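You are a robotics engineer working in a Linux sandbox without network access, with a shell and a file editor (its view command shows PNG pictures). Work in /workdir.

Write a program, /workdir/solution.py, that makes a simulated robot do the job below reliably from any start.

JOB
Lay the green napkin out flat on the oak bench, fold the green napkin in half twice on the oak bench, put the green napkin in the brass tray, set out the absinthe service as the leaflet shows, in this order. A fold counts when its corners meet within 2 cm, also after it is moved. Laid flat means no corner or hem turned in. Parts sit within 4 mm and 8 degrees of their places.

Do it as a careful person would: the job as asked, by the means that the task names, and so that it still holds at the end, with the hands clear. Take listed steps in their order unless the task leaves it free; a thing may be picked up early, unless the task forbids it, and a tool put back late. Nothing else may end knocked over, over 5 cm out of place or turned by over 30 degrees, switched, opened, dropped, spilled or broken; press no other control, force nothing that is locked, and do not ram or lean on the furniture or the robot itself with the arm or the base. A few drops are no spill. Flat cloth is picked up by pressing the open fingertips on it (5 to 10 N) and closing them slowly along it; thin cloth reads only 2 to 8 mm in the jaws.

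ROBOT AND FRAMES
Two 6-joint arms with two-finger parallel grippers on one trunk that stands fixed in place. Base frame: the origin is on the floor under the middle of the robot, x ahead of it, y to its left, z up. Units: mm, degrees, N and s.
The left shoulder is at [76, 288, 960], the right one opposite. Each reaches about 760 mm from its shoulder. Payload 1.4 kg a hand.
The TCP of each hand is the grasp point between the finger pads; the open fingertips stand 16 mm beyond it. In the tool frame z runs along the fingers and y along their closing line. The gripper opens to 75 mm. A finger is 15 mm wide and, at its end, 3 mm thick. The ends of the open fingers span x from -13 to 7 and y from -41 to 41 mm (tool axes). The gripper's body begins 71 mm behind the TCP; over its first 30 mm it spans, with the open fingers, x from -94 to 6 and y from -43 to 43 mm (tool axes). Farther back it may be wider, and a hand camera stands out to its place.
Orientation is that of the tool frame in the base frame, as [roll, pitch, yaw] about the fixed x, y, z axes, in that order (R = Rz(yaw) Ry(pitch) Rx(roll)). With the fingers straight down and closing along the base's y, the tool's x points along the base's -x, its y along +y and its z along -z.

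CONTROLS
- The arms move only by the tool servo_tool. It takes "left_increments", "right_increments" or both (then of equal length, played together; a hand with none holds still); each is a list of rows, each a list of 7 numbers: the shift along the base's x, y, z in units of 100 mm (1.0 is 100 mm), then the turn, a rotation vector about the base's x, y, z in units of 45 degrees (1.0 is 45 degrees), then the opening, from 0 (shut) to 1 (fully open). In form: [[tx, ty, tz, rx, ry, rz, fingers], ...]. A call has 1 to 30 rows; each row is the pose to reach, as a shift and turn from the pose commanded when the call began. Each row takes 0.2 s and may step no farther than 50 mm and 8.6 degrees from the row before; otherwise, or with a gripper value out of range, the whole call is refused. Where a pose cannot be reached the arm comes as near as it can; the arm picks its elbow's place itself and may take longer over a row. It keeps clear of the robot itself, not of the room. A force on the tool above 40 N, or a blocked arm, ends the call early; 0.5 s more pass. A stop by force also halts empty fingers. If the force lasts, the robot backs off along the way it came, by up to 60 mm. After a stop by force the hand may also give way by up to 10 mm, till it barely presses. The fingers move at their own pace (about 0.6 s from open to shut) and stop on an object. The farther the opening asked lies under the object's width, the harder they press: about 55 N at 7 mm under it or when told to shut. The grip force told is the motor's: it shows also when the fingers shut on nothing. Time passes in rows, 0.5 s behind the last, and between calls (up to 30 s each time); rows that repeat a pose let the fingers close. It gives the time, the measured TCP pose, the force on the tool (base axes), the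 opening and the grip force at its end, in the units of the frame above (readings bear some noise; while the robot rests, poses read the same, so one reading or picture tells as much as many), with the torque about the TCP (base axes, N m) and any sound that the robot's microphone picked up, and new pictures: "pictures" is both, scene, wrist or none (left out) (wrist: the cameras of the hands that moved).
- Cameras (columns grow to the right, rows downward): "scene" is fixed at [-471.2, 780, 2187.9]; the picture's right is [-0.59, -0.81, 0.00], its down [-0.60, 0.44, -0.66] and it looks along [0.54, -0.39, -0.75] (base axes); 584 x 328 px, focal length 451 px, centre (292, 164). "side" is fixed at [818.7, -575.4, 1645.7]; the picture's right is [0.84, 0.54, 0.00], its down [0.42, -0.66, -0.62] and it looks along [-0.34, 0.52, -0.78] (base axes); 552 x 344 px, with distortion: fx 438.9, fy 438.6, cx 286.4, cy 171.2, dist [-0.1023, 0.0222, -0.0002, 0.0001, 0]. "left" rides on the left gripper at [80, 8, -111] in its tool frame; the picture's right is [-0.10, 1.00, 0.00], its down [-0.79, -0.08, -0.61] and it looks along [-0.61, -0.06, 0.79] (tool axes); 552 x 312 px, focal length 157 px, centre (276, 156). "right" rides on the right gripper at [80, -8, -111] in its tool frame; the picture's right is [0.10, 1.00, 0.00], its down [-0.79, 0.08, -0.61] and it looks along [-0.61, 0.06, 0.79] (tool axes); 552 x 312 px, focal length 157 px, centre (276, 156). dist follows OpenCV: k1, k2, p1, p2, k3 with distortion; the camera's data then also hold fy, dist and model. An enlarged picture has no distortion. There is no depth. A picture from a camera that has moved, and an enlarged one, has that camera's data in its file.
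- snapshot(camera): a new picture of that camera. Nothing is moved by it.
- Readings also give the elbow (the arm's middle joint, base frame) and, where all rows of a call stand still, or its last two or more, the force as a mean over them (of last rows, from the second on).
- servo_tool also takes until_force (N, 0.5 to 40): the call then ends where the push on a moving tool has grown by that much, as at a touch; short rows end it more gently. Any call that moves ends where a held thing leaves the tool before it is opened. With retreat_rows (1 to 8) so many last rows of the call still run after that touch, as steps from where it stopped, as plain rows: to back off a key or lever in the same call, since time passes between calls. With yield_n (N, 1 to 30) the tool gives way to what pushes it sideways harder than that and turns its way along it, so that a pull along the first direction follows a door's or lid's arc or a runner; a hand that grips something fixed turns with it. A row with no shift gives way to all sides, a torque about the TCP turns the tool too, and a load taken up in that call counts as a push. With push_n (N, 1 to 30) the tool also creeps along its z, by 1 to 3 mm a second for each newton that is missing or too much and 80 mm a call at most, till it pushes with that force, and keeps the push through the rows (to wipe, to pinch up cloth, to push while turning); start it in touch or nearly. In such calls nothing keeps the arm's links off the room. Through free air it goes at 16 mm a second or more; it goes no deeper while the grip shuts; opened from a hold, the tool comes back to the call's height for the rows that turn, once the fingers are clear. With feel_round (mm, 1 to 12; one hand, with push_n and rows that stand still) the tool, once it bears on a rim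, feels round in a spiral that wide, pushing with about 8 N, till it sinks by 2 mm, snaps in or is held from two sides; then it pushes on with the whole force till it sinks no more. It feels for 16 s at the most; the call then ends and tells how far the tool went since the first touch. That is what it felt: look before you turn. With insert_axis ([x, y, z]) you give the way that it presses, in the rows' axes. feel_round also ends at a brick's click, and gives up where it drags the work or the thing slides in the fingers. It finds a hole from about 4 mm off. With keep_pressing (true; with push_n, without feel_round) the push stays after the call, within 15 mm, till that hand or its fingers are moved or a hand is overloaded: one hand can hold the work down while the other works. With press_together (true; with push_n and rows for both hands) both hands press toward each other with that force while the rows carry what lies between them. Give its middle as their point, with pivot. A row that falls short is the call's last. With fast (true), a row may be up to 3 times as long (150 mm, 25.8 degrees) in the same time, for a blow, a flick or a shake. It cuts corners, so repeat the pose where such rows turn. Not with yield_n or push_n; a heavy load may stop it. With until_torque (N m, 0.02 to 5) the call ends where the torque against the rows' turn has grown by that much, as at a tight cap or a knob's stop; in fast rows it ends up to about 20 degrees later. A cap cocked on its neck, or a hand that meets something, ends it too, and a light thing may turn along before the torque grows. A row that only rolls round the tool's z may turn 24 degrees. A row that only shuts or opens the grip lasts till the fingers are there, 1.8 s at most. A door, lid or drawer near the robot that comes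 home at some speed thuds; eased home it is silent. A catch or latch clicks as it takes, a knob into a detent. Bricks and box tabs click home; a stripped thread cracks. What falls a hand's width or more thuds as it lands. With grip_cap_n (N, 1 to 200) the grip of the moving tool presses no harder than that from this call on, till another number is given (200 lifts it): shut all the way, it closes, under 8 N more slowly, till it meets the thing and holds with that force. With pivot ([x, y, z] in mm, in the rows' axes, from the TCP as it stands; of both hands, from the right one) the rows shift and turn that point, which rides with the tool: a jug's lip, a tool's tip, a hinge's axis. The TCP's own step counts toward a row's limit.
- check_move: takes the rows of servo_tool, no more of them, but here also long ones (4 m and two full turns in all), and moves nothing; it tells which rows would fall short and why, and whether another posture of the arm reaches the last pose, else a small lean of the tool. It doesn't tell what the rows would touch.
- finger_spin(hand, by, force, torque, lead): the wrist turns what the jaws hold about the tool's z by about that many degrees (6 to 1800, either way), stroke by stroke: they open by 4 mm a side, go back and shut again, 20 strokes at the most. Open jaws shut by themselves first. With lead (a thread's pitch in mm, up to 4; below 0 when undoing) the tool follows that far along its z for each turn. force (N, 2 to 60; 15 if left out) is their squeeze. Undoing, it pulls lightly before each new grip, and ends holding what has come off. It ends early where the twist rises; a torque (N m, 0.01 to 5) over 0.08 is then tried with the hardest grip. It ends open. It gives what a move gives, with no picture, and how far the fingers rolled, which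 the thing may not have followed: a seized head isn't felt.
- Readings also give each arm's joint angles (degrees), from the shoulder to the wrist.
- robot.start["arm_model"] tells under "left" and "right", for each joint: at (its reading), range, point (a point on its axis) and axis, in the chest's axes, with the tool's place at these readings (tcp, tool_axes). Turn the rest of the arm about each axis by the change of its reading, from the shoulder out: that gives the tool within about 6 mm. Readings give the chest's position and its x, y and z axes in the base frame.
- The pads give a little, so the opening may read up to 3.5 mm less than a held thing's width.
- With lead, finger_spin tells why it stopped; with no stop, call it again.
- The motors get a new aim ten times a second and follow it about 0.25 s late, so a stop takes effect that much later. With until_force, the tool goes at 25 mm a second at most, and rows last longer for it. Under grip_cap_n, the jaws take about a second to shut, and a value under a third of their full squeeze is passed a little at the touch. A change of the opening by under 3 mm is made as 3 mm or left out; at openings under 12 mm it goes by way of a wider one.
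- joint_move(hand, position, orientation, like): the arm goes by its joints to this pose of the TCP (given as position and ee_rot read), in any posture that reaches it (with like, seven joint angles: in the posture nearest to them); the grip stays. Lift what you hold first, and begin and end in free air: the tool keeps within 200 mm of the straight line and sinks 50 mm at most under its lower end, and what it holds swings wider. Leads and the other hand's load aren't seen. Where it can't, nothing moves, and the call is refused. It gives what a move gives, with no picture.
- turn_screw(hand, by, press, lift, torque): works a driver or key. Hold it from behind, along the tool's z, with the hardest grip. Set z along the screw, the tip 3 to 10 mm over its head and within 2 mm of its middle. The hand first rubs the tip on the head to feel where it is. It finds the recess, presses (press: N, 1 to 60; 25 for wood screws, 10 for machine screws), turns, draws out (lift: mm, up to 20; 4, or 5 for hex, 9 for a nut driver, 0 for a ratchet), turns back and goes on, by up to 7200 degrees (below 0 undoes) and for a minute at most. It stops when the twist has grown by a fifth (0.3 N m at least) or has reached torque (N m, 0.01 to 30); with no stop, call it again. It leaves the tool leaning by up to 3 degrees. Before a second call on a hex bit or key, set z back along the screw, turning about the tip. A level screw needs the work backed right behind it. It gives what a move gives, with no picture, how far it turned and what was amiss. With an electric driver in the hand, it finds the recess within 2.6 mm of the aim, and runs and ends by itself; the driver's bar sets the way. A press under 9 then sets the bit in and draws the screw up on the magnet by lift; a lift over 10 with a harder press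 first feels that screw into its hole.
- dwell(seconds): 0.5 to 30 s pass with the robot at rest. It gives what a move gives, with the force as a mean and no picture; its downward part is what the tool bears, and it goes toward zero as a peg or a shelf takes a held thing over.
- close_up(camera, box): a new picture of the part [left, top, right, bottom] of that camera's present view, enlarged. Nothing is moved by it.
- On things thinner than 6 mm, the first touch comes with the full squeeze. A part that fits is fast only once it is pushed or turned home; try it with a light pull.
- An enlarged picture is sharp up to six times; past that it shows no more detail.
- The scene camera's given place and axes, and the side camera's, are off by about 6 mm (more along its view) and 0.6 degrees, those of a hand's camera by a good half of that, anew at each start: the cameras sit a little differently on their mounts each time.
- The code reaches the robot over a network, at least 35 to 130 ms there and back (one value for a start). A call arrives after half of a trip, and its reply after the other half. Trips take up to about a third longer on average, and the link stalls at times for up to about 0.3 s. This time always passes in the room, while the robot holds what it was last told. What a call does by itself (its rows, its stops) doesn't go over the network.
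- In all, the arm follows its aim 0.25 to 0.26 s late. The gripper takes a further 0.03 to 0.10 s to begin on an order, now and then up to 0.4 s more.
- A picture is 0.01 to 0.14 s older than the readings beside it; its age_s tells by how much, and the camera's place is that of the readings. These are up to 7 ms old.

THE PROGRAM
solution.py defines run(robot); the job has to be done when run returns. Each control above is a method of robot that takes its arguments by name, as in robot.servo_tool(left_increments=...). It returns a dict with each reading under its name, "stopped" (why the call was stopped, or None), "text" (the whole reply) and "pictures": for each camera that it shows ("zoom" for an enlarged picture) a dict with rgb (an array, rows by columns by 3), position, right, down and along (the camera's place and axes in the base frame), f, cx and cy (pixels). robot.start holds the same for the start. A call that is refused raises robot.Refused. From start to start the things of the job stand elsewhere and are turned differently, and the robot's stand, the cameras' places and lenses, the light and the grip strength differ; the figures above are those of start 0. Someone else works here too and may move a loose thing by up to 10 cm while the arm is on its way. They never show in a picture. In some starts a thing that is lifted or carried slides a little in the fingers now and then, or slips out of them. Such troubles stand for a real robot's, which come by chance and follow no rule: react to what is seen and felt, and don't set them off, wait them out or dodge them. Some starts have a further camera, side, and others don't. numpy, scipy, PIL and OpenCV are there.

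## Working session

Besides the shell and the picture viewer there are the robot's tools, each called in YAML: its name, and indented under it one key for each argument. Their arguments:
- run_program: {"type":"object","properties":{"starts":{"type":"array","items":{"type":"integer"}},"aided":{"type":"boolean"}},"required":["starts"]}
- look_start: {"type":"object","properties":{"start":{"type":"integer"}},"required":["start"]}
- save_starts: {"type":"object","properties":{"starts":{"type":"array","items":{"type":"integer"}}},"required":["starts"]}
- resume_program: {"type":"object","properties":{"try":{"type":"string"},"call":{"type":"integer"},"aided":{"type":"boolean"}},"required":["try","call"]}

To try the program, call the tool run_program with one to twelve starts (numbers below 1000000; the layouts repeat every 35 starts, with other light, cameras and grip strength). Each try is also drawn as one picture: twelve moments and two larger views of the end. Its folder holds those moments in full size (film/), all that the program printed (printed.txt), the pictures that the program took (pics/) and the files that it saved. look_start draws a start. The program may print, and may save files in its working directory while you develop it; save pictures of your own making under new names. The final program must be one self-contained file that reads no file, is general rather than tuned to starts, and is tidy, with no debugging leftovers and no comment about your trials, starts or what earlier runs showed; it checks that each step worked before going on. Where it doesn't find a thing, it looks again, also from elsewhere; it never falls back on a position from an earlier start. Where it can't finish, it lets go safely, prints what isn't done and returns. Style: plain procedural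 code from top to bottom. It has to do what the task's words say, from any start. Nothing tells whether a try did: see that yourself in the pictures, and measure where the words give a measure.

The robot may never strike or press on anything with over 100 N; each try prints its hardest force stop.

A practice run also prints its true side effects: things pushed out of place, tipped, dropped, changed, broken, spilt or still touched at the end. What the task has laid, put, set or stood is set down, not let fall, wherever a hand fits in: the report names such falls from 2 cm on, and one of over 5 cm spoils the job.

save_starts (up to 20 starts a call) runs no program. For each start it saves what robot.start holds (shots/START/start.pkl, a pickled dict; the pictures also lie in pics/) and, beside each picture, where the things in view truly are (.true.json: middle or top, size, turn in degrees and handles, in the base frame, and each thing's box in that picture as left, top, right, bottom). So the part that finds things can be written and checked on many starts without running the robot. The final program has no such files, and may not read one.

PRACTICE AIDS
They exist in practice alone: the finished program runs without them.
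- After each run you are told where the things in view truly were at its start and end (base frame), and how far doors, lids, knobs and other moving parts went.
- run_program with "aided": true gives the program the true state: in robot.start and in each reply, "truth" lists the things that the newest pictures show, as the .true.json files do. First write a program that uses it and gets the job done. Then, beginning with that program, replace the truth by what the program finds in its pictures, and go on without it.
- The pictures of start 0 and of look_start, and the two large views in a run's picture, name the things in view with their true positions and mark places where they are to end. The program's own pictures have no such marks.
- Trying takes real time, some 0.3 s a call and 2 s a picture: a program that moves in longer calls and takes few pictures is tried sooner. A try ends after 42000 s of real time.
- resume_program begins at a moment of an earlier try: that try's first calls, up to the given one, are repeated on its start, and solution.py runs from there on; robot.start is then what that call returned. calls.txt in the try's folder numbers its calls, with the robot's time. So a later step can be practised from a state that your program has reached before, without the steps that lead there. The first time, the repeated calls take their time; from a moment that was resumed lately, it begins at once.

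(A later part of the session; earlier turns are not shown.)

run_program:
  starts: [1000,1001,1002,1003,1004,1005,1006,1007,1008,1019,1030,1011]

```text
start 1000: the program ran to its end; ended at 4222 s after 1780 calls; force stops 0; side effects: none; picture: runs/113_start1000/film.png
truly, at the start (base frame, mm): green napkin middle [449.0, 104.0, 758.0], its own corners [[386.0, 115.0, 736.0], [438.0, -4.0, 736.0], [442.0, 109.0, 806.0], [460.0, 226.0, 736.0]], 18% lying open; oak bench top [537.0, 220.0, 735.0], turned -90.0 degrees; linen tray top [335.0, 440.0, 739.0], turned -118.0 degrees; walnut serving plank middle [456.0, -265.0, 766.0], turned -96.0 degrees; reservoir glass middle [356.0, -137.0, 789.0], turned -89.0 degrees; small carafe middle [332.0, -241.0, 800.0], turned 175.0 degrees; absinthe miniature middle [202.0, -370.0, 784.0], turned -16.0 degrees; dripper bowl middle [206.0, -179.0, 756.0], turned -78.0 degrees; absinthe sugar cube middle [205.0, -297.0, 752.0], turned 29.0 degrees; carafe stopper middle [335.0, -360.0, 759.0], turned -101.0 degrees; stirrer middle [301.0, -362.0, 803.0], turned -96.0 degrees; absinthe board middle [341.0, -253.0, 753.0], turned -96.0 degrees; brass tray middle [335.0, 440.0, 746.0], turned -118.0 degrees
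truly, at the end (base frame, mm): green napkin middle [341.0, 445.0, 742.0], its own corners [[368.0, 323.0, 746.0], [370.0, 354.0, 755.0], [370.0, 321.0, 740.0], [369.0, 321.0, 741.0]], 26% lying open; oak bench top [537.0, 220.0, 735.0], turned -90.0 degrees; linen tray top [334.0, 455.0, 739.0], turned -125.0 degrees; walnut serving plank middle [456.0, -265.0, 766.0], turned -96.0 degrees; reservoir glass middle [464.0, -189.0, 797.0], turned -94.0 degrees; small carafe middle [456.0, -260.0, 808.0], turned 170.0 degrees; absinthe miniature middle [450.0, -317.0, 792.0], turned -23.0 degrees; dripper bowl middle [464.0, -188.0, 843.0], turned -129.0 degrees; absinthe sugar cube middle [464.0, -188.0, 842.0], turned 84.0 degrees; carafe stopper middle [455.0, -260.0, 866.0], turned -106.0 degrees; stirrer middle [443.0, -362.0, 821.0], turned -100.0 degrees; absinthe board middle [342.0, -253.0, 753.0], turned -96.0 degrees; brass tray middle [334.0, 455.0, 746.0], turned -125.0 degrees; small wooden bin middle [704.0, -331.0, 772.0], turned -104.0 degrees

start 1001: the program ran to its end; ended at 1549 s after 697 calls; force stops 0; side effects: none; picture: runs/113_start1001/film.png
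truly, at the start (base frame, mm): green napkin middle [499.0, 104.0, 758.0], its own corners [[436.0, 115.0, 736.0], [488.0, -4.0, 736.0], [492.0, 109.0, 806.0], [510.0, 226.0, 736.0]], 18% lying open; oak bench top [587.0, 220.0, 735.0], turned -90.0 degrees; linen tray top [423.0, 373.0, 739.0], turned -86.0 degrees; walnut serving plank middle [521.0, -291.0, 766.0], turned 98.0 degrees; reservoir glass middle [412.0, -61.0, 761.0], turned -178.0 degrees; small carafe middle [258.0, -161.0, 800.0], turned -140.0 degrees; absinthe miniature middle [422.0, -396.0, 784.0], turned -112.0 degrees; dripper bowl middle [249.0, -392.0, 756.0], turned -78.0 degrees; absinthe sugar cube middle [414.0, -222.0, 752.0], turned 104.0 degrees; carafe stopper middle [393.0, -277.0, 759.0], turned 77.0 degrees; stirrer middle [365.0, -377.0, 803.0], turned -90.0 degrees; absinthe board middle [395.0, -265.0, 753.0], turned -90.0 degrees; brass tray middle [423.0, 373.0, 746.0], turned -86.0 degrees
truly, at the end (base frame, mm): green napkin middle [428.0, 365.0, 741.0], its own corners [[502.0, 270.0, 746.0], [520.0, 270.0, 740.0], [519.0, 270.0, 741.0], [499.0, 266.0, 747.0]], 27% lying open; oak bench top [587.0, 220.0, 735.0], turned -90.0 degrees; linen tray top [424.0, 382.0, 739.0], turned -87.0 degrees; walnut serving plank middle [521.0, -291.0, 766.0], turned 98.0 degrees; reservoir glass middle [532.0, -368.0, 797.0], turned 107.0 degrees; small carafe middle [521.0, -298.0, 808.0], turned -133.0 degrees; absinthe miniature middle [513.0, -241.0, 792.0], turned -105.0 degrees; dripper bowl middle [532.0, -369.0, 843.0], turned -68.0 degrees; absinthe sugar cube middle [533.0, -370.0, 842.0], turned 97.0 degrees; carafe stopper middle [522.0, -297.0, 866.0], turned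 67.0 degrees; stirrer middle [506.0, -195.0, 821.0], turned -98.0 degrees; absinthe board middle [395.0, -265.0, 753.0], turned -90.0 degrees; brass tray middle [424.0, 382.0, 746.0], turned -87.0 degrees

start 1002: the program ran to its end; ended at 2046 s after 923 calls; force stops 0; side effects: none; picture: runs/113_start1002/film.png
truly, at the start (base frame, mm): green napkin middle [499.0, 104.0, 758.0], its own corners [[436.0, 115.0, 736.0], [488.0, -4.0, 736.0], [492.0, 109.0, 806.0], [510.0, 226.0, 736.0]], 18% lying open; oak bench top [587.0, 220.0, 735.0], turned -90.0 degrees; linen tray top [410.0, 434.0, 739.0], turned -68.0 degrees; walnut serving plank middle [517.0, -259.0, 766.0], turned -93.0 degrees; reservoir glass middle [307.0, -365.0, 789.0], turned 1.0 degrees; small carafe middle [427.0, -145.0, 800.0], turned 100.0 degrees; absinthe miniature middle [384.0, -222.0, 784.0], turned -86.0 degrees; dripper bowl middle [328.0, -120.0, 756.0], turned 21.0 degrees; absinthe sugar cube middle [370.0, -311.0, 752.0], turned -176.0 degrees; carafe stopper middle [238.0, -289.0, 759.0], turned -174.0 degrees; stirrer middle [367.0, -365.0, 803.0], turned -93.0 degrees; absinthe board middle [402.0, -253.0, 753.0], turned -93.0 degrees; brass tray middle [410.0, 434.0, 746.0], turned -68.0 degrees
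truly, at the end (base frame, mm): green napkin middle [405.0, 434.0, 742.0], its own corners [[354.0, 320.0, 742.0], [349.0, 318.0, 740.0], [349.0, 317.0, 741.0], [353.0, 322.0, 742.0]], 26% lying open; oak bench top [587.0, 220.0, 735.0], turned -90.0 degrees; linen tray top [402.0, 443.0, 739.0], turned -69.0 degrees; walnut serving plank middle [517.0, -259.0, 766.0], turned -93.0 degrees; reservoir glass middle [520.0, -182.0, 797.0], turned -2.0 degrees; small carafe middle [517.0, -253.0, 808.0], turned 96.0 degrees; absinthe miniature middle [514.0, -310.0, 792.0], turned -86.0 degrees; dripper bowl middle [520.0, -183.0, 843.0], turned 13.0 degrees; absinthe sugar cube middle [521.0, -182.0, 842.0], turned 178.0 degrees; carafe stopper middle [517.0, -253.0, 866.0], turned 67.0 degrees; stirrer middle [511.0, -359.0, 821.0], turned -88.0 degrees; absinthe board middle [402.0, -253.0, 753.0], turned -93.0 degrees; brass tray middle [402.0, 443.0, 746.0], turned -69.0 degrees

start 1003: the program ran to its end; ended at 2952 s after 1273 calls; force stops 0; side effects: none; picture: runs/113_start1003/film.png
truly, at the start (base frame, mm): green napkin middle [502.0, 103.0, 759.0], its own corners [[435.0, 114.0, 736.0], [488.0, -4.0, 736.0], [495.0, 109.0, 804.0], [500.0, 216.0, 736.0]], 18% lying open; oak bench top [587.0, 220.0, 735.0], turned -90.0 degrees; linen tray top [417.0, 312.0, 739.0], turned -123.0 degrees; walnut serving plank middle [513.0, -252.0, 766.0], turned -88.0 degrees; reservoir glass middle [389.0, -139.0, 789.0], turned -90.0 degrees; small carafe middle [413.0, -245.0, 800.0], turned -88.0 degrees; absinthe miniature middle [236.0, -131.0, 784.0], turned -69.0 degrees; dripper bowl middle [283.0, -201.0, 756.0], turned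 81.0 degrees; absinthe sugar cube middle [268.0, -279.0, 752.0], turned 169.0 degrees; carafe stopper middle [242.0, -354.0, 759.0], turned 149.0 degrees; stirrer middle [372.0, -370.0, 804.0], turned -88.0 degrees; absinthe board middle [398.0, -255.0, 753.0], turned -88.0 degrees; brass tray middle [417.0, 312.0, 746.0], turned -123.0 degrees
truly, at the end (base frame, mm): green napkin middle [408.0, 337.0, 742.0], its own corners [[394.0, 221.0, 744.0], [404.0, 207.0, 744.0], [401.0, 207.0, 751.0], [387.0, 217.0, 744.0]], 27% lying open; oak bench top [587.0, 220.0, 735.0], turned -90.0 degrees; linen tray top [408.0, 328.0, 739.0], turned -132.0 degrees; walnut serving plank middle [513.0, -252.0, 766.0], turned -88.0 degrees; reservoir glass middle [510.0, -175.0, 797.0], turned -89.0 degrees; small carafe middle [513.0, -246.0, 808.0], turned -88.0 degrees; absinthe miniature middle [515.0, -303.0, 792.0], turned -68.0 degrees; dripper bowl middle [509.0, -175.0, 843.0], turned 79.0 degrees; absinthe sugar cube middle [509.0, -174.0, 842.0], turned -178.0 degrees; carafe stopper middle [513.0, -245.0, 866.0], turned 150.0 degrees; stirrer middle [515.0, -348.0, 821.0], turned -82.0 degrees; brass tray middle [408.0, 328.0, 746.0], turned -132.0 degrees; absinthe board middle [398.0, -255.0, 753.0], turned -88.0 degrees

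start 1004: the program ran to its end; ended at 2083 s after 937 calls; force stops 0; side effects: none; picture: runs/113_start1004/film.png
truly, at the start (base frame, mm): green napkin middle [499.0, 104.0, 758.0], its own corners [[436.0, 115.0, 736.0], [488.0, -4.0, 736.0], [492.0, 109.0, 806.0], [510.0, 226.0, 736.0]], 18% lying open; oak bench top [587.0, 220.0, 735.0], turned -90.0 degrees; linen tray top [430.0, 465.0, 739.0], turned -79.0 degrees; walnut serving plank middle [513.0, -288.0, 766.0], turned 81.0 degrees; reservoir glass middle [405.0, -132.0, 789.0], turned -125.0 degrees; small carafe middle [408.0, -288.0, 800.0], turned -160.0 degrees; absinthe miniature middle [234.0, -296.0, 784.0], turned 57.0 degrees; dripper bowl middle [323.0, -166.0, 756.0], turned -92.0 degrees; absinthe sugar cube middle [252.0, -164.0, 752.0], turned -126.0 degrees; carafe stopper middle [316.0, -378.0, 759.0], turned 35.0 degrees; stirrer middle [360.0, -365.0, 803.0], turned -92.0 degrees; absinthe board middle [394.0, -254.0, 753.0], turned -92.0 degrees; brass tray middle [430.0, 465.0, 746.0], turned -79.0 degrees
truly, at the end (base frame, mm): green napkin middle [421.0, 463.0, 741.0], its own corners [[524.0, 392.0, 744.0], [526.0, 393.0, 740.0], [527.0, 394.0, 740.0], [523.0, 391.0, 743.0]], 26% lying open; oak bench top [587.0, 220.0, 735.0], turned -90.0 degrees; linen tray top [412.0, 472.0, 739.0], turned -77.0 degrees; walnut serving plank middle [513.0, -288.0, 766.0], turned 81.0 degrees; reservoir glass middle [499.0, -364.0, 797.0], turned -115.0 degrees; small carafe middle [513.0, -294.0, 808.0], turned -161.0 degrees; absinthe miniature middle [521.0, -235.0, 792.0], turned 59.0 degrees; dripper bowl middle [500.0, -365.0, 843.0], turned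 -85.0 degrees; absinthe sugar cube middle [500.0, -365.0, 842.0], turned -99.0 degrees; carafe stopper middle [513.0, -293.0, 866.0], turned 39.0 degrees; stirrer middle [526.0, -192.0, 821.0], turned -98.0 degrees; absinthe board middle [394.0, -254.0, 753.0], turned -92.0 degrees; brass tray middle [412.0, 472.0, 746.0], turned -77.0 degrees

start 1005: the program ran to its end; ended at 3148 s after 1365 calls; force stops 0; side effects: none; picture: runs/113_start1005/film.png
truly, at the start (base frame, mm): green napkin middle [549.0, 54.0, 758.0], its own corners [[486.0, 65.0, 736.0], [538.0, -54.0, 736.0], [542.0, 59.0, 806.0], [560.0, 176.0, 736.0]], 18% lying open; oak bench top [637.0, 170.0, 735.0], turned -90.0 degrees; linen tray top [455.0, 392.0, 739.0], turned -119.0 degrees; walnut serving plank middle [566.0, -314.0, 766.0], turned -90.0 degrees; reservoir glass middle [453.0, -185.0, 789.0], turned 175.0 degrees; small carafe middle [431.0, -276.0, 800.0], turned -21.0 degrees; absinthe miniature middle [295.0, -312.0, 784.0], turned -25.0 degrees; dripper bowl middle [364.0, -171.0, 754.0], turned 72.0 degrees; absinthe sugar cube middle [382.0, -427.0, 752.0], turned -98.0 degrees; carafe stopper middle [292.0, -187.0, 759.0], turned 112.0 degrees; stirrer middle [421.0, -425.0, 803.0], turned -90.0 degrees; absinthe board middle [451.0, -313.0, 753.0], turned -90.0 degrees
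truly, at the end (base frame, mm): green napkin middle [474.0, 419.0, 742.0], its own corners [[512.0, 297.0, 748.0], [520.0, 300.0, 740.0], [520.0, 300.0, 741.0], [508.0, 300.0, 747.0]], 26% lying open; oak bench top [637.0, 170.0, 735.0], turned -90.0 degrees; linen tray top [451.0, 411.0, 739.0], turned -123.0 degrees; walnut serving plank middle [566.0, -314.0, 766.0], turned -90.0 degrees; reservoir glass middle [568.0, -236.0, 797.0], turned 179.0 degrees; small carafe middle [568.0, -308.0, 808.0], turned -21.0 degrees; absinthe miniature middle [566.0, -366.0, 792.0], turned -22.0 degrees; dripper bowl middle [568.0, -237.0, 843.0], turned 92.0 degrees; absinthe sugar cube middle [570.0, -238.0, 842.0], turned -91.0 degrees; carafe stopper middle [567.0, -307.0, 866.0], turned 93.0 degrees; stirrer middle [565.0, -414.0, 821.0], turned -91.0 degrees; absinthe board middle [451.0, -313.0, 753.0], turned -90.0 degrees; brass tray middle [451.0, 411.0, 746.0], turned -123.0 degrees

start 1006: the program ran to its end; ended at 1573 s after 717 calls; force stops 0; side effects: none; picture: runs/113_start1006/film.png
truly, at the start (base frame, mm): green napkin middle [499.0, 104.0, 758.0], its own corners [[436.0, 115.0, 736.0], [488.0, -4.0, 736.0], [492.0, 109.0, 806.0], [510.0, 226.0, 736.0]], 18% lying open; oak bench top [587.0, 220.0, 735.0], turned -90.0 degrees; linen tray top [387.0, 412.0, 739.0], turned -118.0 degrees; walnut serving plank middle [507.0, -191.0, 766.0], turned -99.0 degrees; reservoir glass middle [384.0, -149.0, 789.0], turned 128.0 degrees; small carafe middle [392.0, -293.0, 800.0], turned 137.0 degrees; absinthe miniature middle [263.0, -256.0, 784.0], turned -3.0 degrees; dripper bowl middle [279.0, -155.0, 756.0], turned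 -134.0 degrees; absinthe sugar cube middle [317.0, -374.0, 752.0], turned 110.0 degrees; carafe stopper middle [230.0, -374.0, 759.0], turned -98.0 degrees; stirrer middle [357.0, -378.0, 803.0], turned -89.0 degrees; absinthe board middle [384.0, -265.0, 753.0], turned -89.0 degrees; brass tray middle [387.0, 412.0, 746.0], turned -118.0 degrees
truly, at the end (base frame, mm): green napkin middle [392.0, 429.0, 741.0], its own corners [[421.0, 308.0, 742.0], [422.0, 306.0, 740.0], [421.0, 305.0, 740.0], [421.0, 306.0, 741.0]], 26% lying open; oak bench top [587.0, 220.0, 735.0], turned -90.0 degrees; linen tray top [385.0, 429.0, 739.0], turned -119.0 degrees; walnut serving plank middle [507.0, -191.0, 766.0], turned -99.0 degrees; reservoir glass middle [518.0, -113.0, 797.0], turned 134.0 degrees; small carafe middle [507.0, -186.0, 808.0], turned 143.0 degrees; absinthe miniature middle [499.0, -241.0, 792.0], turned 5.0 degrees; dripper bowl middle [518.0, -113.0, 843.0], turned -98.0 degrees; absinthe sugar cube middle [516.0, -111.0, 842.0], turned 171.0 degrees; carafe stopper middle [507.0, -186.0, 866.0], turned -106.0 degrees; stirrer middle [493.0, -289.0, 821.0], turned -87.0 degrees; absinthe board middle [385.0, -266.0, 753.0], turned -89.0 degrees; brass tray middle [385.0, 429.0, 746.0], turned -119.0 degrees

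start 1007: the program ran to its end; ended at 2871 s after 1275 calls; force stops 0; side effects: none; picture: runs/113_start1007/film.png
truly, at the start (base frame, mm): green napkin middle [499.0, 104.0, 758.0], its own corners [[436.0, 115.0, 736.0], [488.0, -4.0, 736.0], [492.0, 109.0, 806.0], [510.0, 226.0, 736.0]], 18% lying open; oak bench top [587.0, 220.0, 735.0], turned -90.0 degrees; linen tray top [421.0, 426.0, 739.0], turned -103.0 degrees; walnut serving plank middle [515.0, -254.0, 766.0], turned -89.0 degrees; reservoir glass middle [260.0, -373.0, 789.0], turned -162.0 degrees; small carafe middle [414.0, -246.0, 800.0], turned -89.0 degrees; absinthe miniature middle [252.0, -254.0, 784.0], turned -124.0 degrees; dripper bowl middle [408.0, -168.0, 756.0], turned -14.0 degrees; absinthe sugar cube middle [353.0, -321.0, 752.0], turned -43.0 degrees; carafe stopper middle [285.0, -72.0, 750.0], turned 121.0 degrees; stirrer middle [372.0, -370.0, 803.0], turned -89.0 degrees; absinthe board middle [400.0, -256.0, 753.0], turned -89.0 degrees; brass tray middle [421.0, 426.0, 746.0], turned -103.0 degrees
truly, at the end (base frame, mm): green napkin middle [434.0, 441.0, 741.0], its own corners [[497.0, 336.0, 743.0], [505.0, 336.0, 746.0], [506.0, 337.0, 746.0], [494.0, 334.0, 742.0]], 26% lying open; oak bench top [587.0, 220.0, 735.0], turned -90.0 degrees; linen tray top [422.0, 439.0, 739.0], turned -105.0 degrees; walnut serving plank middle [515.0, -254.0, 766.0], turned -89.0 degrees; reservoir glass middle [514.0, -177.0, 797.0], turned -160.0 degrees; small carafe middle [515.0, -248.0, 808.0], turned -88.0 degrees; absinthe miniature middle [517.0, -307.0, 792.0], turned -123.0 degrees; dripper bowl middle [514.0, -176.0, 843.0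], turned -17.0 degrees; absinthe sugar cube middle [515.0, -176.0, 842.0], turned -180.0 degrees; carafe stopper middle [515.0, -248.0, 867.0], turned -86.0 degrees; stirrer middle [516.0, -355.0, 821.0], turned -84.0 degrees; absinthe board middle [400.0, -256.0, 753.0], turned -89.0 degrees; brass tray middle [422.0, 439.0, 746.0], turned -105.0 degrees

start 1008: the program ran to its end; ended at 1410 s after 624 calls; force stops 0; side effects: none; picture: runs/113_start1008/film.png
truly, at the start (base frame, mm): green napkin middle [449.0, 104.0, 758.0], its own corners [[386.0, 115.0, 736.0], [438.0, -4.0, 736.0], [442.0, 109.0, 806.0], [460.0, 226.0, 736.0]], 18% lying open; oak bench top [537.0, 220.0, 735.0], turned -90.0 degrees; linen tray top [364.0, 475.0, 739.0], turned -86.0 degrees; walnut serving plank middle [475.0, -256.0, 766.0], turned -89.0 degrees; reservoir glass middle [373.0, -136.0, 789.0], turned -149.0 degrees; small carafe middle [237.0, -395.0, 800.0], turned 6.0 degrees; absinthe miniature middle [265.0, -223.0, 784.0], turned -154.0 degrees; dripper bowl middle [232.0, -316.0, 756.0], turned -171.0 degrees; absinthe sugar cube middle [209.0, -146.0, 752.0], turned 5.0 degrees; carafe stopper middle [319.0, -304.0, 759.0], turned 21.0 degrees; stirrer middle [333.0, -371.0, 803.0], turned -89.0 degrees; absinthe board middle [360.0, -258.0, 753.0], turned -89.0 degrees
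truly, at the end (base frame, mm): green napkin middle [372.0, 477.0, 741.0], its own corners [[468.0, 396.0, 743.0], [469.0, 396.0, 740.0], [471.0, 395.0, 740.0], [466.0, 396.0, 742.0]], 26% lying open; oak bench top [537.0, 220.0, 735.0], turned -90.0 degrees; linen tray top [364.0, 475.0, 739.0], turned -86.0 degrees; walnut serving plank middle [475.0, -256.0, 766.0], turned -89.0 degrees; reservoir glass middle [472.0, -178.0, 797.0], turned -148.0 degrees; small carafe middle [474.0, -251.0, 808.0], turned 7.0 degrees; absinthe miniature middle [475.0, -308.0, 792.0], turned -153.0 degrees; dripper bowl middle [471.0, -178.0, 843.0], turned -170.0 degrees; absinthe sugar cube middle [472.0, -178.0, 842.0], turned 2.0 degrees; carafe stopper middle [474.0, -250.0, 866.0], turned 14.0 degrees; stirrer middle [479.0, -353.0, 821.0], turned -90.0 degrees; absinthe board middle [360.0, -258.0, 753.0], turned -89.0 degrees; brass tray middle [364.0, 475.0, 746.0], turned -86.0 degrees

start 1019: the program ran to its end; ended at 3061 s after 1281 calls; force stops 0; side effects: none; picture: runs/113_start1019/film.png
truly, at the start (base frame, mm): green napkin middle [499.0, 54.0, 758.0], its own corners [[436.0, 65.0, 736.0], [488.0, -54.0, 736.0], [492.0, 59.0, 806.0], [510.0, 176.0, 736.0]], 18% lying open; oak bench top [587.0, 170.0, 735.0], turned -90.0 degrees; linen tray top [387.0, 324.0, 739.0], turned -74.0 degrees; walnut serving plank middle [527.0, -312.0, 766.0], turned -90.0 degrees; reservoir glass middle [422.0, -111.0, 761.0], turned -13.0 degrees; small carafe middle [427.0, -301.0, 800.0], turned -90.0 degrees; absinthe miniature middle [431.0, -404.0, 784.0], turned 134.0 degrees; dripper bowl middle [303.0, -232.0, 756.0], turned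 150.0 degrees; absinthe sugar cube middle [374.0, -320.0, 752.0], turned -172.0 degrees; carafe stopper middle [266.0, -353.0, 759.0], turned -127.0 degrees; stirrer middle [382.0, -423.0, 803.0], turned -90.0 degrees; absinthe board middle [412.0, -311.0, 753.0], turned -90.0 degrees; brass tray middle [387.0, 324.0, 746.0], turned -74.0 degrees
truly, at the end (base frame, mm): green napkin middle [448.0, 64.0, 739.0], its own corners [[286.0, 184.0, 739.0], [263.0, -104.0, 738.0], [613.0, -130.0, 736.0], [628.0, 244.0, 736.0]], 85% lying open; oak bench top [587.0, 170.0, 735.0], turned -90.0 degrees; linen tray top [383.0, 334.0, 739.0], turned -76.0 degrees; walnut serving plank middle [527.0, -312.0, 766.0], turned -90.0 degrees; reservoir glass middle [528.0, -235.0, 797.0], turned 169.0 degrees; small carafe middle [528.0, -306.0, 808.0], turned -91.0 degrees; absinthe miniature middle [528.0, -365.0, 792.0], turned 133.0 degrees; dripper bowl middle [528.0, -235.0, 843.0], turned 104.0 degrees; absinthe sugar cube middle [530.0, -233.0, 842.0], turned 180.0 degrees; carafe stopper middle [528.0, -306.0, 866.0], turned -121.0 degrees; stirrer middle [525.0, -411.0, 821.0], turned -91.0 degrees; brass tray middle [383.0, 334.0, 746.0], turned -76.0 degrees; absinthe board middle [412.0, -311.0, 753.0], turned -90.0 degrees
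Not done: spreading, folding and putting away the napkin (the napkin's corners do not meet).

start 1030: the program ran to its end; ended at 3264 s after 1802 calls; force stops 0; side effects: none; picture: runs/113_start1030/film.png
truly, at the start (base frame, mm): green napkin middle [449.0, 4.0, 758.0], its own corners [[386.0, 15.0, 736.0], [438.0, -104.0, 736.0], [442.0, 9.0, 806.0], [460.0, 126.0, 736.0]], 18% lying open; oak bench top [537.0, 120.0, 735.0], turned -90.0 degrees; linen tray top [352.0, 366.0, 739.0], turned -99.0 degrees; walnut serving plank middle [484.0, -396.0, 766.0], turned 90.0 degrees; reservoir glass middle [411.0, -159.0, 761.0], turned -166.0 degrees; small carafe middle [348.0, -381.0, 800.0], turned 120.0 degrees; absinthe miniature middle [199.0, -177.0, 750.0], turned -179.0 degrees; dripper bowl middle [270.0, -280.0, 756.0], turned -90.0 degrees; absinthe sugar cube middle [204.0, -309.0, 752.0], turned -35.0 degrees; carafe stopper middle [210.0, -396.0, 759.0], turned 121.0 degrees; stirrer middle [315.0, -479.0, 804.0], turned -90.0 degrees; absinthe board middle [345.0, -365.0, 753.0], turned -90.0 degrees; small wooden bin middle [668.0, -365.0, 772.0], turned -58.0 degrees; brass tray middle [352.0, 366.0, 746.0], turned -99.0 degrees
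truly, at the end (base frame, mm): green napkin middle [347.0, 365.0, 741.0], its own corners [[419.0, 262.0, 743.0], [418.0, 257.0, 740.0], [414.0, 259.0, 741.0], [415.0, 260.0, 742.0]], 26% lying open; oak bench top [537.0, 120.0, 735.0], turned -90.0 degrees; linen tray top [352.0, 366.0, 739.0], turned -99.0 degrees; walnut serving plank middle [486.0, -396.0, 766.0], turned 91.0 degrees; reservoir glass middle [489.0, -475.0, 797.0], turned 106.0 degrees; small carafe middle [487.0, -403.0, 808.0], turned 121.0 degrees; absinthe miniature middle [485.0, -345.0, 792.0], turned -175.0 degrees; dripper bowl middle [490.0, -475.0, 843.0], turned -88.0 degrees; absinthe sugar cube middle [491.0, -477.0, 842.0], turned 96.0 degrees; carafe stopper middle [488.0, -403.0, 866.0], turned -120.0 degrees; stirrer middle [486.0, -297.0, 821.0], turned -89.0 degrees; brass tray middle [352.0, 366.0, 746.0], turned -99.0 degrees; absinthe board middle [346.0, -365.0, 753.0], turned -90.0 degrees; small wooden bin middle [668.0, -365.0, 772.0], turned -58.0 degrees; teal t-shirt middle [533.0, 644.0, 783.0], its own corners (two of the hem, then the upper outer ends) [[541.0, 550.0, 743.0], [513.0, 654.0, 741.0], [662.0, 564.0, 751.0], [473.0, 575.0, 740.0]], the middle of its top edge [565.0, 755.0, 743.0], 12% lying open

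start 1011: the program ran to its end; ended at 1607 s after 712 calls; force stops 0; side effects: none; picture: runs/113_start1011/film.png
truly, at the start (base frame, mm): green napkin middle [502.0, 104.0, 758.0], its own corners [[436.0, 114.0, 736.0], [488.0, -4.0, 736.0], [492.0, 108.0, 800.0], [500.0, 227.0, 740.0]], 18% lying open; oak bench top [587.0, 220.0, 735.0], turned -90.0 degrees; linen tray top [422.0, 333.0, 739.0], turned -106.0 degrees; walnut serving plank middle [510.0, -265.0, 766.0], turned -90.0 degrees; reservoir glass middle [410.0, -170.0, 789.0], turned -90.0 degrees; small carafe middle [375.0, -247.0, 800.0], turned -125.0 degrees; absinthe miniature middle [237.0, -357.0, 784.0], turned 12.0 degrees; dripper bowl middle [315.0, -160.0, 756.0], turned 95.0 degrees; absinthe sugar cube middle [241.0, -288.0, 752.0], turned -124.0 degrees; carafe stopper middle [315.0, -410.0, 750.0], turned 94.0 degrees; stirrer middle [365.0, -377.0, 803.0], turned -90.0 degrees; absinthe board middle [395.0, -265.0, 753.0], turned -90.0 degrees; brass tray middle [422.0, 333.0, 746.0], turned -106.0 degrees
truly, at the end (base frame, mm): green napkin middle [420.0, 344.0, 741.0], its own corners [[454.0, 226.0, 748.0], [455.0, 223.0, 740.0], [455.0, 222.0, 741.0], [453.0, 223.0, 742.0]], 26% lying open; oak bench top [587.0, 220.0, 735.0], turned -90.0 degrees; linen tray top [417.0, 346.0, 739.0], turned -119.0 degrees; walnut serving plank middle [510.0, -265.0, 766.0], turned -90.0 degrees; reservoir glass middle [511.0, -186.0, 797.0], turned -90.0 degrees; small carafe middle [510.0, -259.0, 808.0], turned -115.0 degrees; absinthe miniature middle [509.0, -318.0, 792.0], turned 13.0 degrees; dripper bowl middle [511.0, -185.0, 843.0], turned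 94.0 degrees; absinthe sugar cube middle [511.0, -184.0, 842.0], turned -180.0 degrees; carafe stopper middle [510.0, -259.0, 866.0], turned 94.0 degrees; stirrer middle [511.0, -363.0, 821.0], turned -83.0 degrees; absinthe board middle [395.0, -265.0, 753.0], turned -90.0 degrees; brass tray middle [417.0, 346.0, 746.0], turned -119.0 degrees
```

```bash
cd /workdir; cp solution.py dev/final_113.py; ls runs/113_start1000 runs/113_start1000/pics | head -30; for s in 1000 1001 1003 1005 1007 1019; do ls runs/113_start$s/pics/*.png | wc -l; done; head -30 runs/113_start1000/calls.txt; df -h /workdir | tail -1
```

```text
runs/113_start1000:
calls.txt
film
film.png
pics
printed.txt
solution.py

runs/113_start1000/pics:
000_left.json
000_left.png
000_right.json
000_right.png
000_scene.json
000_scene.png
000_side.json
000_side.png
003_left.json
003_left.png
004_right.json
004_right.png
006_left.json
006_left.png
007_right.json
007_right.png
010_left.json
010_left.png
011_right.json
011_right.png
013_left.json
428
179
287
361
325
345
1 5.6 s servo_tool
2 5.7 s snapshot
3 5.7 s snapshot
4 8.9 s servo_tool
5 9.0 s snapshot
6 9.1 s snapshot
7 13.5 s servo_tool
8 13.6 s snapshot
9 13.7 s snapshot
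10 17.8 s servo_tool
11 17.9 s snapshot
12 18.0 s snapshot
13 23.0 s servo_tool
14 23.1 s snapshot
15 23.1 s snapshot
16 26.9 s servo_tool
17 27.0 s snapshot
18 27.1 s snapshot
19 30.1 s servo_tool
20 30.1 s snapshot
21 30.2 s snapshot
22 33.2 s servo_tool
23 33.3 s snapshot
24 33.4 s snapshot
25 37.8 s servo_tool
26 37.8 s snapshot
27 37.9 s snapshot
28 41.9 s servo_tool
29 42.0 s snapshot
30 42.0 s snapshot
/dev/vda        252G  8.3G   73G  11% /
```

```bash
cd /workdir/dev; cat src/35_fold*
```

```text
# ---------------------------------------------------------------- folding

def crease_ends(corners, inside):
    """The spots for both hands, a little inside the middles of the napkin's left and right hems."""
    middles = (corners + np.roll(corners, 1, 0)) / 2
    first = np.argmax(middles[:, 1])
    way = unit(middles[first] - middles[first - 2])
    return {"left": middles[first] - inside * way, "right": middles[first - 2] + inside * way}


def hem_distances(hand, spot, across):
    """How far this hand's camera shows the far hem, the near hem and its own side's hem to be from a spot at the crease's end."""
    view, inward, asides = look(hand), -SIDE[hand] * across, np.arange(40, 130, 4)
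    ends = [edge_distance(view, spot, way * np.cross(across, Z), -way * SIDE[hand] * asides, 100, 240) for way in (1, -1)]
    log('   hems', hand, np.round(ends, 1))  #dev
    return *ends, edge_distance(view, spot, -inward, np.r_[-asides, asides], -25, 50)


def off_middle(hand, across):
    """How far ahead of the fingertips the middle between the far hem and the near hem lies."""
    far, near, _ = hem_distances(hand, fingertips(hand), across)
    return np.nan_to_num(far - near) / 2


def take_crease(corners):
    """Pinches the flat napkin at both ends of its middle line. Tells whether both halves hang evenly from the hands; if not, they let go again.

    A half that hangs longer has slipped under its finger, which is therefore set lower from then on.
    """
    inside = 16
    spots = crease_ends(corners, inside)
    across = unit(spots["left"] - spots["right"])
    ahead = np.cross(across, Z)
    axes = {hand: min((turn(ARM[hand]["cant"] * across) @ pointing(heading(across), lean) for lean in range(-30, 31, 6)),
                      key=lambda axes: strain(hand, at_height(spot + 8 * SIDE[hand] * across, BENCH + 12), axes, alone=True) + 100 * (1 + axes[2, 2]))
            for hand, spot in spots.items()}
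    travel({hand: (at_height(spots[hand], BENCH + 85), axes[hand]) for hand in SIDE}, grip=50)
    t0 = nap('before')  #dev
    for hand, side in SIDE.items():
        far, near, edge = hem_distances(hand, spots[hand], across)
        if np.isnan(far + near + edge):
            return None
        spots[hand] = spots[hand] + (far - near) / 2 * ahead + (edge - inside) * side * across
    astray = list(SIDE)
    for last in (False, False, True):
        set_down({hand: (touching(spots[hand], axes[hand], 50), axes[hand]) for hand in astray}, 4, 2.5)
        errors = {hand: off_middle(hand, across) for hand in astray}
        say('set', [int(2 * e) for e in errors.values()], end=' ')  #dev
        astray = [hand for hand, error in errors.items() if abs(error) > 2.7]
        if last or not astray:
            break
        spots.update({hand: fingertips(hand) + errors[hand] * ahead for hand in astray})
        ease_off(astray, 12)
    work_fingers({hand: 0 * Z for hand in SIDE}, 15)
    grip_ruck(SIDE)
    log('   moved', ((nap('pinched') - t0) @ ahead).round(), [ARM[h]['opening'] for h in SIDE])  #dev
    raise_by(SIDE, 15, free=False)
    errors = {hand: off_middle(hand, across) for hand in SIDE}
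    say('tent', [int(2 * e) for e in errors.values()], end=' '); mark('pinched')  #dev
    uneven = [hand for hand in SIDE if abs(errors[hand]) > 6]
    if all(map(holds, SIDE)) and not uneven:
        return True
    for hand in uneven:
        ARM[hand]["cant"] += 1.2 * np.sign(errors[hand])
    raise_by(SIDE, -20, 10, free=False)
    open_on_bench({hand: 0 * Z for hand in SIDE}, 70)
    return False


def trailing(crease, tilt):
    """Tool axes that close across a crease of this heading, their tips tilted towards its right."""
    return turn(-tilt * along(crease)) @ pointing(crease)


def lay_over():
    """The first fold: lifts the napkin by its middle line and lays both halves down together, their hems to the far side.

    The hems meet the bench at a very shallow slope, so that even curled corners are swept out.
    """
    half = span() / 2
    lifted = {hand: (at_height(ARM[hand]["aim"][0], BENCH + 212), ARM[hand]["aim"][1]) for hand in SIDE}
    steps = (635, 192, 10), (630, 178, 10), (470, 149, 10), (400, 90, 20), (338, 20, 30), (323, 12, 30)
    stops = [lifted] + [{hand: (np.array([x, JOB["lane"] + 15 + side * half, BENCH + 16 + height]), trailing(90, tilt)) for hand, side in SIDE.items()}
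                        for x, height, tilt in steps]
    carry(stops[:2], 20); stops = stops[2:]; t = nap('hung'); log('   hang', 167, [(fingertips(h)[2] - t[length(t - fingertips(h)) < 250, 2]).round() for h in SIDE])  #dev
    carry(stops, 20)


def leave_crease(hand):
    shift({hand: 6 * Z}, grip=46, free=False)
    shift({hand: 35 * Z - 40 * X}, 12, free=False)
    raise_by([hand], 80)


def mismatch(middle):
    """By what angle round the middle the upper corners are short of the lower ones, and how much farther out they are; None if they can't be told apart."""
    shape = outline(inspect("right", square_round(middle + (190, -160, 0), 100), 2, 20, 290))
    if shape is None:
        return None
    upper, lower = (at_height(farthest(shape[0], way) - middle, 0) for way in (-12, -74))
    say('mis', round(heading(upper) - heading(lower), 1), round(length(upper) - length(lower)), end='; '); log('   tips', (upper + middle)[:2], (lower + middle)[:2]); show('left', 'roll'); nap('rolling')  #dev
    return (heading(upper) - heading(lower), length(upper) - length(lower)) if 12 < length(upper - lower) < 130 else None


def roll_over():
    """The second fold: the left hand swings its end of the crease low round the middle, till the corners that trail after it meet the others.

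    Tells whether the hand kept its hold.
    """
    start, end = ARM["left"]["aim"][0], ARM["right"]["aim"][0]
    middle = (start + end) / 2 - 2 * X
    first, angle, radius = heading(start - middle), 165, length(end - middle) + 8

    def stop(angle, height, radius):
        return {"left": (middle + np.sqrt(radius ** 2 - height ** 2) * along(first - angle) + height * Z, trailing(90 - angle, np.interp(angle, [0, 45], [30, -35])))}

    stops = [stop(now, np.interp(now, [0, 25, 135, angle], [0, 40, 40, 16]), np.interp(now, [0, angle], [length(start - middle), radius]))
             for now in np.linspace(0, angle, 17)[1:]]
    carry(stops[:6], 15)
    leave_crease("right")
    stand_back("right")
    carry(stops[6:], 15)
    mark('rolling')  #dev
    short = 183 - angle
    for left, height in ((8, 12), (0, 6)):
        short, out = mismatch(middle) or (short, 0)
        change = np.clip(-1.2 * out, -18, 18) * (abs(out) > 3)
        carry([stop(angle + share * (short - left), height + up, radius + share ** 0.3 * change) for share, up in ((0.5, 8 + abs(change)), (1, 0))], 8)
        angle, radius, short = angle + short - left, radius + change, left
    held = holds("left")
    stand_back("right")
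    show('left', 'rolled'); mark('rolled')  #dev
    leave_crease("left")
    return held


def is_quarter(shape):
    """Tells whether this outline is that of the napkin folded twice with its corners together."""
    corners = bounding_corners(shape)
    sides, short = length(corners - np.roll(corners, 1, 0))[:2], cdist(corners, shape[0]).min(1)
    log('   quarter?', sides.round(), short.round(), round(area(shape[0]) / sides.prod(), 3)); say('box', sides.astype(int), int(short.max()), end='; ')  #dev
    return sides.min() > NAPKIN / 2 - 9 and sides.max() < NAPKIN / 2 + 18 and short.max() < 18


def fold_twice(shape):
    """Folds the flat napkin in half twice. Returns its outline then."""
    if take_crease(four_corners(shape)):
        lay_over()
        t = spy('strip'); say('strip', length(t - np.roll(t, 1, 0)).astype(int), end='; '); mark('strip')  #dev
        if all(map(holds, SIDE)) and roll_over():
            say('fold', spread(spy('quarter', (400, JOB['lane'] - 60, 750), 180)), end='; '); mark('quarter')  #dev
            return find_napkin(np.array([402, JOB["lane"] - 78, BENCH]), 130)
        set_fingers(list(SIDE), 60)
        raise_by(SIDE, 60)
    return find_napkin(np.array([420, JOB["lane"], BENCH]), 220)


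def fold_napkin(heap):
    """Lays the napkin, which lies round there, out flat and folds it, anew if its corners do not meet. Returns its outline."""
    shape, first = find_napkin(heap, 160), None
    for _ in range(4):
        if _ and area(shape[0]) < 0.56 * NAPKIN ** 2 and not JOB.get('refold'): return shape  #dev
        shape = spread_napkin(shape, first)
        JOB['shape'] = shape; mark('flat'); say('FLAT', end='; ')  #dev
        shape = fold_twice(shape)
        if is_quarter(shape):
            return shape
        first = napkin_ends(shape)[1] if area(shape[0]) < 0.56 * NAPKIN ** 2 else None
    raise Unfinished("the napkin's corners do not meet")


# ---------------------------------------------------------------- the tray

def see_tray(near):
    """The tray's middle and heading, seen by the left hand from over this place, or from elsewhere."""
    for middle, half in ((near, 190), (near, 280), (np.array([400, 420, BENCH]), 330)):
        middle, yaw, score = find_tray(inspect("left", square_round(middle, half), 2, 18, 2.1 * half))
        log('   tray', middle.round(), yaw, round(score, 2))  #dev
        if score > 0.3:
            return middle, yaw
    raise Unfinished("the tray is not to be seen")


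def rim_posts(middle, yaw):
    edge = np.linspace(-1, 1, 8)
    return [(*(middle + 120 * (i * along(yaw) + j * along(yaw + 90)))[:2], 8, TRAY_RIM) for i in edge for j in edge if max(abs(i), abs(j)) == 1]


def slide_tray(goal):
    """Draws the tray along the bench to the goal, with the shut fingers hooked behind its wall."""
    for margin in (20, 20, 25, 30, 40, None):
        middle, yaw = JOB["tray"]
        way = (goal - middle) * [1, 1, 0]
        if length(way) < (margin or 45):
            return
        if not margin:
            raise Unfinished("the tray does not slide")
        normal = along(yaw + 90 * round((heading(way) - yaw) / 90))
        wall = at_height(middle, 765) + 113 * normal + np.cross(Z, normal) * np.clip(113 * np.cross(normal, way)[2] / (normal @ way), -90, 90)
        axes = min((pointing(heading(normal) + spin, lean) for spin in (90, -90) for lean in (0, -12, 12, -24, 24)),
                   key=lambda axes: sum(strain("left", spot, axes) for spot in (wall, wall + way)) + 100 * (1 + axes[2, 2]))
        travel({"left": (wall - 13 * normal + 90 * Z, axes)}, grip=0)
        raise_by(["left"], -90, 20)
        move("left", wall + way + 9 * unit(way), step=12, free=False)
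        show('left', 'slid')  #dev
        shift({"left": 8 * Z - 12 * unit(way)}, 10, free=False)
        raise_by(["left"], 90)
        JOB["tray"] = see_tray(goal)


def parking_place(middle, yaw):
    """Where the tray is out of the lane and clear of the other things."""
    y = max(middle[1], JOB["lane"] + 228 + 120 * abs(along(yaw)).sum())
    posts = np.array(JOB["posts"])
    for x in np.arange(max(middle[0], JOB["front"] + 170), max(JOB["front"] + 110, 320), -10):
        if (cdist(np.array(rim_posts(np.array([x, y, 0]), yaw))[:, :2], posts[:, :2]) - posts[:, 2]).min() > 15:
            break
    return np.array([x, y, TRAY_RIM])


def take_closed_corner(tip, inward):
    """Pins the folded napkin inside its closed corner with one finger and sweeps the corner up against it with the other."""
    width = 44
    spot = tip + (30 - width / 2) * along(inward)
    axes = turn(4 * along(inward - 90)) @ stances({"left": (spot, [inward], JOB["tray"][0], -20)})[0]["left"]
    pose = touching(spot, axes, 0) + 2 * Z, axes
    travel({"left": (pose[0] + 80 * Z, axes)}, grip=width)
    set_down({"left": pose}, 4, 3)
    work_fingers({"left": (width - 15) / 2 * along(inward)}, 15)
    grip_ruck(["left"])
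    return holds("left")


def trailed(path, bearing):
    """The headings that the towed napkin's diagonal takes at the points of this path."""
    bearings = []
    for step in np.diff(path, axis=0):
        bearing += np.degrees(np.sin(np.radians(heading(step) - bearing)) * length(step) / 125)
        bearings.append(bearing)
    return np.array(bearings)


def tow(bearing, middle, yaw):
    """Draws the folded napkin, low and by the corner that the left hand holds, over the rim and square into the tray."""
    place, axes = ARM["left"]["aim"]
    arrival = 105 + wrap(yaw + 45 - 105, 90)
    start, end = at_height(place, 0), at_height(middle, 0) + 103 * along(arrival)
    shares = np.linspace(0, 1, 25)[:, None]
    paths = [(1 - shares) ** 2 * start + 2 * shares * (1 - shares) * (end - 0.5 * length(end - start) * along(arrival + lead)) + shares ** 2 * end
             for lead in range(-60, 61, 2)]
    path = min(paths, key=lambda path: abs(trailed(path, bearing)[-1] - arrival))
    heights = np.interp(np.arange(1, 25), [0, 3, 20, 24], [16, 45, 45, 18])
    log('   tow', arrival, trailed(path, bearing)[::4].round(), path[::4, :2].round().tolist())  #dev
    carry([{"left": (at_height(point, BENCH + 16 + height), turn((now - bearing) * Z) @ axes)}
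           for point, height, now in zip(path[1:], heights, trailed(path, bearing))][2::3], 14)
    return arrival


def tuck_in(corners, middle, yaw):
    """Presses the shut fingers on that corner of the folded napkin which lies farthest out of the tray, and draws it in."""
    sides = along(np.array([yaw, yaw + 90]))
    offsets = (corners - middle) @ sides.T
    offset = offsets[abs(offsets).max(1).argmax()]
    spot = next(spot for spot in np.linspace(offset, offsets.mean(0), 20)[4:] if abs(spot).max() < 95)
    spot, way = at_height(middle, BENCH) + spot @ sides, (np.sign(offset) * NAPKIN / 4 - offset) @ sides
    axes = dragging("left", [spot, spot + way])[0]
    travel({"left": (touching(spot, axes, 0) + 70 * Z, axes)}, grip=0)
    raise_by(["left"], -58, 15, free=False)
    raise_by(["left"], -6, push=-3 * Z, free=False)
    shift({"left": 0.85 * way}, 7, free=False)
    ease_off(["left"], 70)


def put_in_tray(shape):
    """Takes the folded napkin into the tray and sees that it lies inside it."""
    bearing = 135
    stand_back("right")
    for _ in range(5):
        JOB["tray"] = middle, yaw = see_tray(JOB["tray"][0])
        corners = four_corners(shape)
        near, reach = corners.mean(0), abs((shape[0] - middle) @ along(np.array([yaw, yaw + 90])).T).max()
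        log('   in tray?', round(reach)); is_quarter(shape) if _ else None  #dev
        if reach < TRAY[0] / 2:
            return
        if length(near - middle) < 75:
            tuck_in(corners, middle, yaw)
        else:
            tip = corners[np.argmax(corners @ along(bearing))]
            bearing = heading(tip - near)
            if take_closed_corner(tip, bearing + 180):
                mark('took')  #dev
                bearing = tow(bearing, middle, yaw)
            set_fingers("left", 40)
            shift({"left": 25 * Z + 10 * along(bearing)}, 12, free=False)
            raise_by(["left"], 90)
            near = fingertips("left") - 110 * along(bearing)
        say('tow', spread(spy('tray', middle, 180)), end='; '); mark('towed')  #dev
        shape = outline(inspect("left", square_round(near, 170), 2, 20, 380)) or find_napkin(np.array([400, JOB["lane"] + 100, BENCH]), 260)
    raise Unfinished("the napkin is not wholly in the tray")
```

```bash
cd /workdir/dev; cat src/25_see_cloth*
```

```text
# ---------------------------------------------------------------- seeing cloth

NAPKIN = 375.0
BLUNT = 10.0
UNSEEN = 40.0


def shows_cloth(view, points):
    return sample(tones(blur(view["rgb"], 0.7))[..., 1], project(view, points), -1) > JOB["bench"][view["hand"]][1] + 0.33


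def signed_distance(mask):
    inside, outside = (cv2.distanceTransform(part.astype(np.uint8), cv2.DIST_L2, 5) for part in (mask, ~mask))
    return np.where(mask, inside - 0.5, 0.5 - outside)


def outline(views, low=(150, -260), high=(800, 700)):
    """The napkin's outline on the bench, a point to a millimetre, counter-clockwise, and how far the views disagree there.

    Where an edge lies flat they agree, but for one from which a fold hides it; where it is not seen twice it counts as UNSEEN.
    """
    grid = level_grid(low, high, 1.0, BENCH + 1)
    green = np.array([ndimage.binary_fill_holes(shows_cloth(view, grid)) for view in views])
    visible = np.array([seen(view, grid) for view in views])
    mask = ndimage.binary_opening((green | ~visible).all(0) & visible.any(0), iterations=2)
    contours, _ = cv2.findContours(mask.astype(np.uint8), cv2.RETR_EXTERNAL, cv2.CHAIN_APPROX_NONE)
    if not contours or max(map(cv2.contourArea, contours)) < 1500:
        return None
    cells = max(contours, key=cv2.contourArea)[:, 0, ::-1]
    cells = cells[::-1] if cv2.contourArea(cells.astype(np.int32), True) < 0 else cells
    points = ndimage.gaussian_filter1d(grid[tuple(cells.T)], 1.5, axis=0, mode="wrap")
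    beyond = np.array([signed_distance(g | ~v)[tuple(cells.T)] for g, v in zip(green, visible)])
    counts = np.array([signed_distance(v)[tuple(cells.T)] for v in visible]) > beyond + 2
    ranked = np.sort(np.where(counts, np.minimum(beyond, 30), 0), 0)
    gaps = np.select([counts.sum(0) > 2, counts.sum(0) > 1], [np.minimum(ranked[-1], 2 * ranked[-2] + 5), ranked[-1]], UNSEEN)
    outward = np.cross(unit(np.roll(points, -5, 0) - np.roll(points, 5, 0)), Z)
    points += outward * ndimage.gaussian_filter1d(np.minimum(ranked.sum(0) / np.maximum(counts.sum(0), 1), 2.5), 4, mode="wrap")[:, None]
    way = np.r_[0, np.cumsum(length(np.diff(points, axis=0)))]
    table = np.stack([np.interp(np.arange(way[-1]), way, column) for column in np.c_[points, gaps].T], 1)
    return table[:, :3], table[:, 3]


def area(points):
    return cv2.contourArea(points[:, :2].astype(np.float32))


def fit_line(points):
    """The middle of these points, their direction from first to last, and how far they stray from that line."""
    middle = points.mean(0)
    way = np.linalg.svd(points - middle, full_matrices=False)[2][0]
    return middle, way * np.sign(way @ (points[-1] - points[0])), np.cross(way, points - middle)[:, 2].std()


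def crossing(one, other):
    (a, u), (b, v) = one[:2], other[:2]
    return a + u * np.cross(b - a, v)[2] / np.cross(u, v)[2]


def farthest(points, way):
    """The tip of an outline towards this heading, with what its rounding has taken off."""
    return points[np.argmax(points @ along(way))] + 2 * along(way)


def flat_corners(shape):
    """The right-angled corners of an outline, the flattest first.

    Each has its tip, the heading of its bisector, a fault that is small for a true corner, whether its tip is whole,
    and by how much a pinch is to be turned from the bisector, away from a hem that soon runs into a fold.
    """
    points, gaps = shape
    count = len(points)
    before, after = unit(points - np.roll(points, 25, 0)), unit(np.roll(points, -25, 0) - points)
    bend = np.degrees(np.arctan2(np.cross(before, after)[:, 2], (before * after).sum(1)))
    corners = []
    for k in np.nonzero((bend > 45) & (bend == ndimage.maximum_filter1d(bend, 51, mode="wrap")))[0]:
        sides = [(k + way * np.arange(min(300, count // 2))) % count for way in (1, -1)]
        lines = [fit_line(points[side[10:60]]) for side in sides]
        angle = np.degrees(np.arccos(lines[0][1] @ lines[1][1]))
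        if not 50 < angle < 130:
            continue
        tip = crossing(*lines)
        runs = [np.argmax(np.r_[(abs(np.cross(line[1], points[side] - line[0])[:, 2]) > 4 + 0.08 * np.arange(len(side)))[20:] | (gaps[side] > 12)[20:], True]) + 20
                for side, line in zip(sides, lines)]
        raised = [np.median(gaps[side[:60]]) for side in sides]
        fault = abs(angle - 90) / 8 + max(raised) / 2.5 + (lines[0][2] + lines[1][2]) / 2 + length(points[k] - tip) / 8 + max(0, 80 - min(runs)) / 20
        inward, sharp = heading(lines[0][1] + lines[1][1]), abs(angle - 90) < 25 and length(points - tip).min() < 11
        corners.append(dict(tip=farthest(points[length(points - tip) < 30], inward + 180) if sharp else tip, inward=inward, fault=fault, sharp=sharp,
                            askew=np.clip(runs[0] - runs[1], -36, 36) * (min(runs) < 100)))
    return sorted(corners, key=lambda corner: corner["fault"])


def corner_at(shape, point):
    """The flat corner at this point of an outline, or else the blunt end that stands for it."""
    near = shape[0][length(shape[0] - point) < 110]
    inward = heading(near.mean(0) - point)
    blunt = dict(tip=point + 8 * along(inward), inward=inward, fault=BLUNT, sharp=False, askew=0)
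    return next((corner for corner in flat_corners(shape) if (corner["sharp"] or corner["fault"] < BLUNT) and length(corner["tip"] - point) < 30), blunt)


def bounding_corners(shape):
    """The corners of the least rectangle round an outline, counter-clockwise."""
    box = cv2.boxPoints(cv2.minAreaRect(shape[0][:, :2].astype(np.float32)))
    return np.array([at_height(point, BENCH + 1) for point in (box if cv2.contourArea(box, True) > 0 else box[::-1])])


def four_corners(shape):
    """The corners of an outline that is nearly a rectangle, counter-clockwise."""
    tips = [corner["tip"] for corner in flat_corners(shape)]
    return np.array([min([tip for tip in tips if length(tip - corner) < 35] or [corner], key=lambda tip: length(tip - corner))
                     for corner in bounding_corners(shape)])


def edge_distance(view, point, way, asides, near, far):
    """How far from a point the cloth's straight edge lies that way, judged on lines so far to its left; NaN if it is not seen."""
    steps = np.arange(near, far, 0.5)
    points = at_height(point, BENCH + 1) + np.asarray(asides)[:, None, None] * np.cross(Z, way) + steps[:, None] * way
    green, visible = shows_cloth(view, points), seen(view, points)
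    edges = ndimage.binary_erosion(visible, np.ones((1, 9)))[:, 1:] & green[:, :-1] & ~ndimage.binary_closing(green, np.ones((1, 7)))[:, 1:]
    found = edges.any(1)
    if found.sum() < 4:
        return np.nan
    return theilslopes(steps[edges.argmax(1)][found], np.asarray(asides)[found], method="joint")[1]
```

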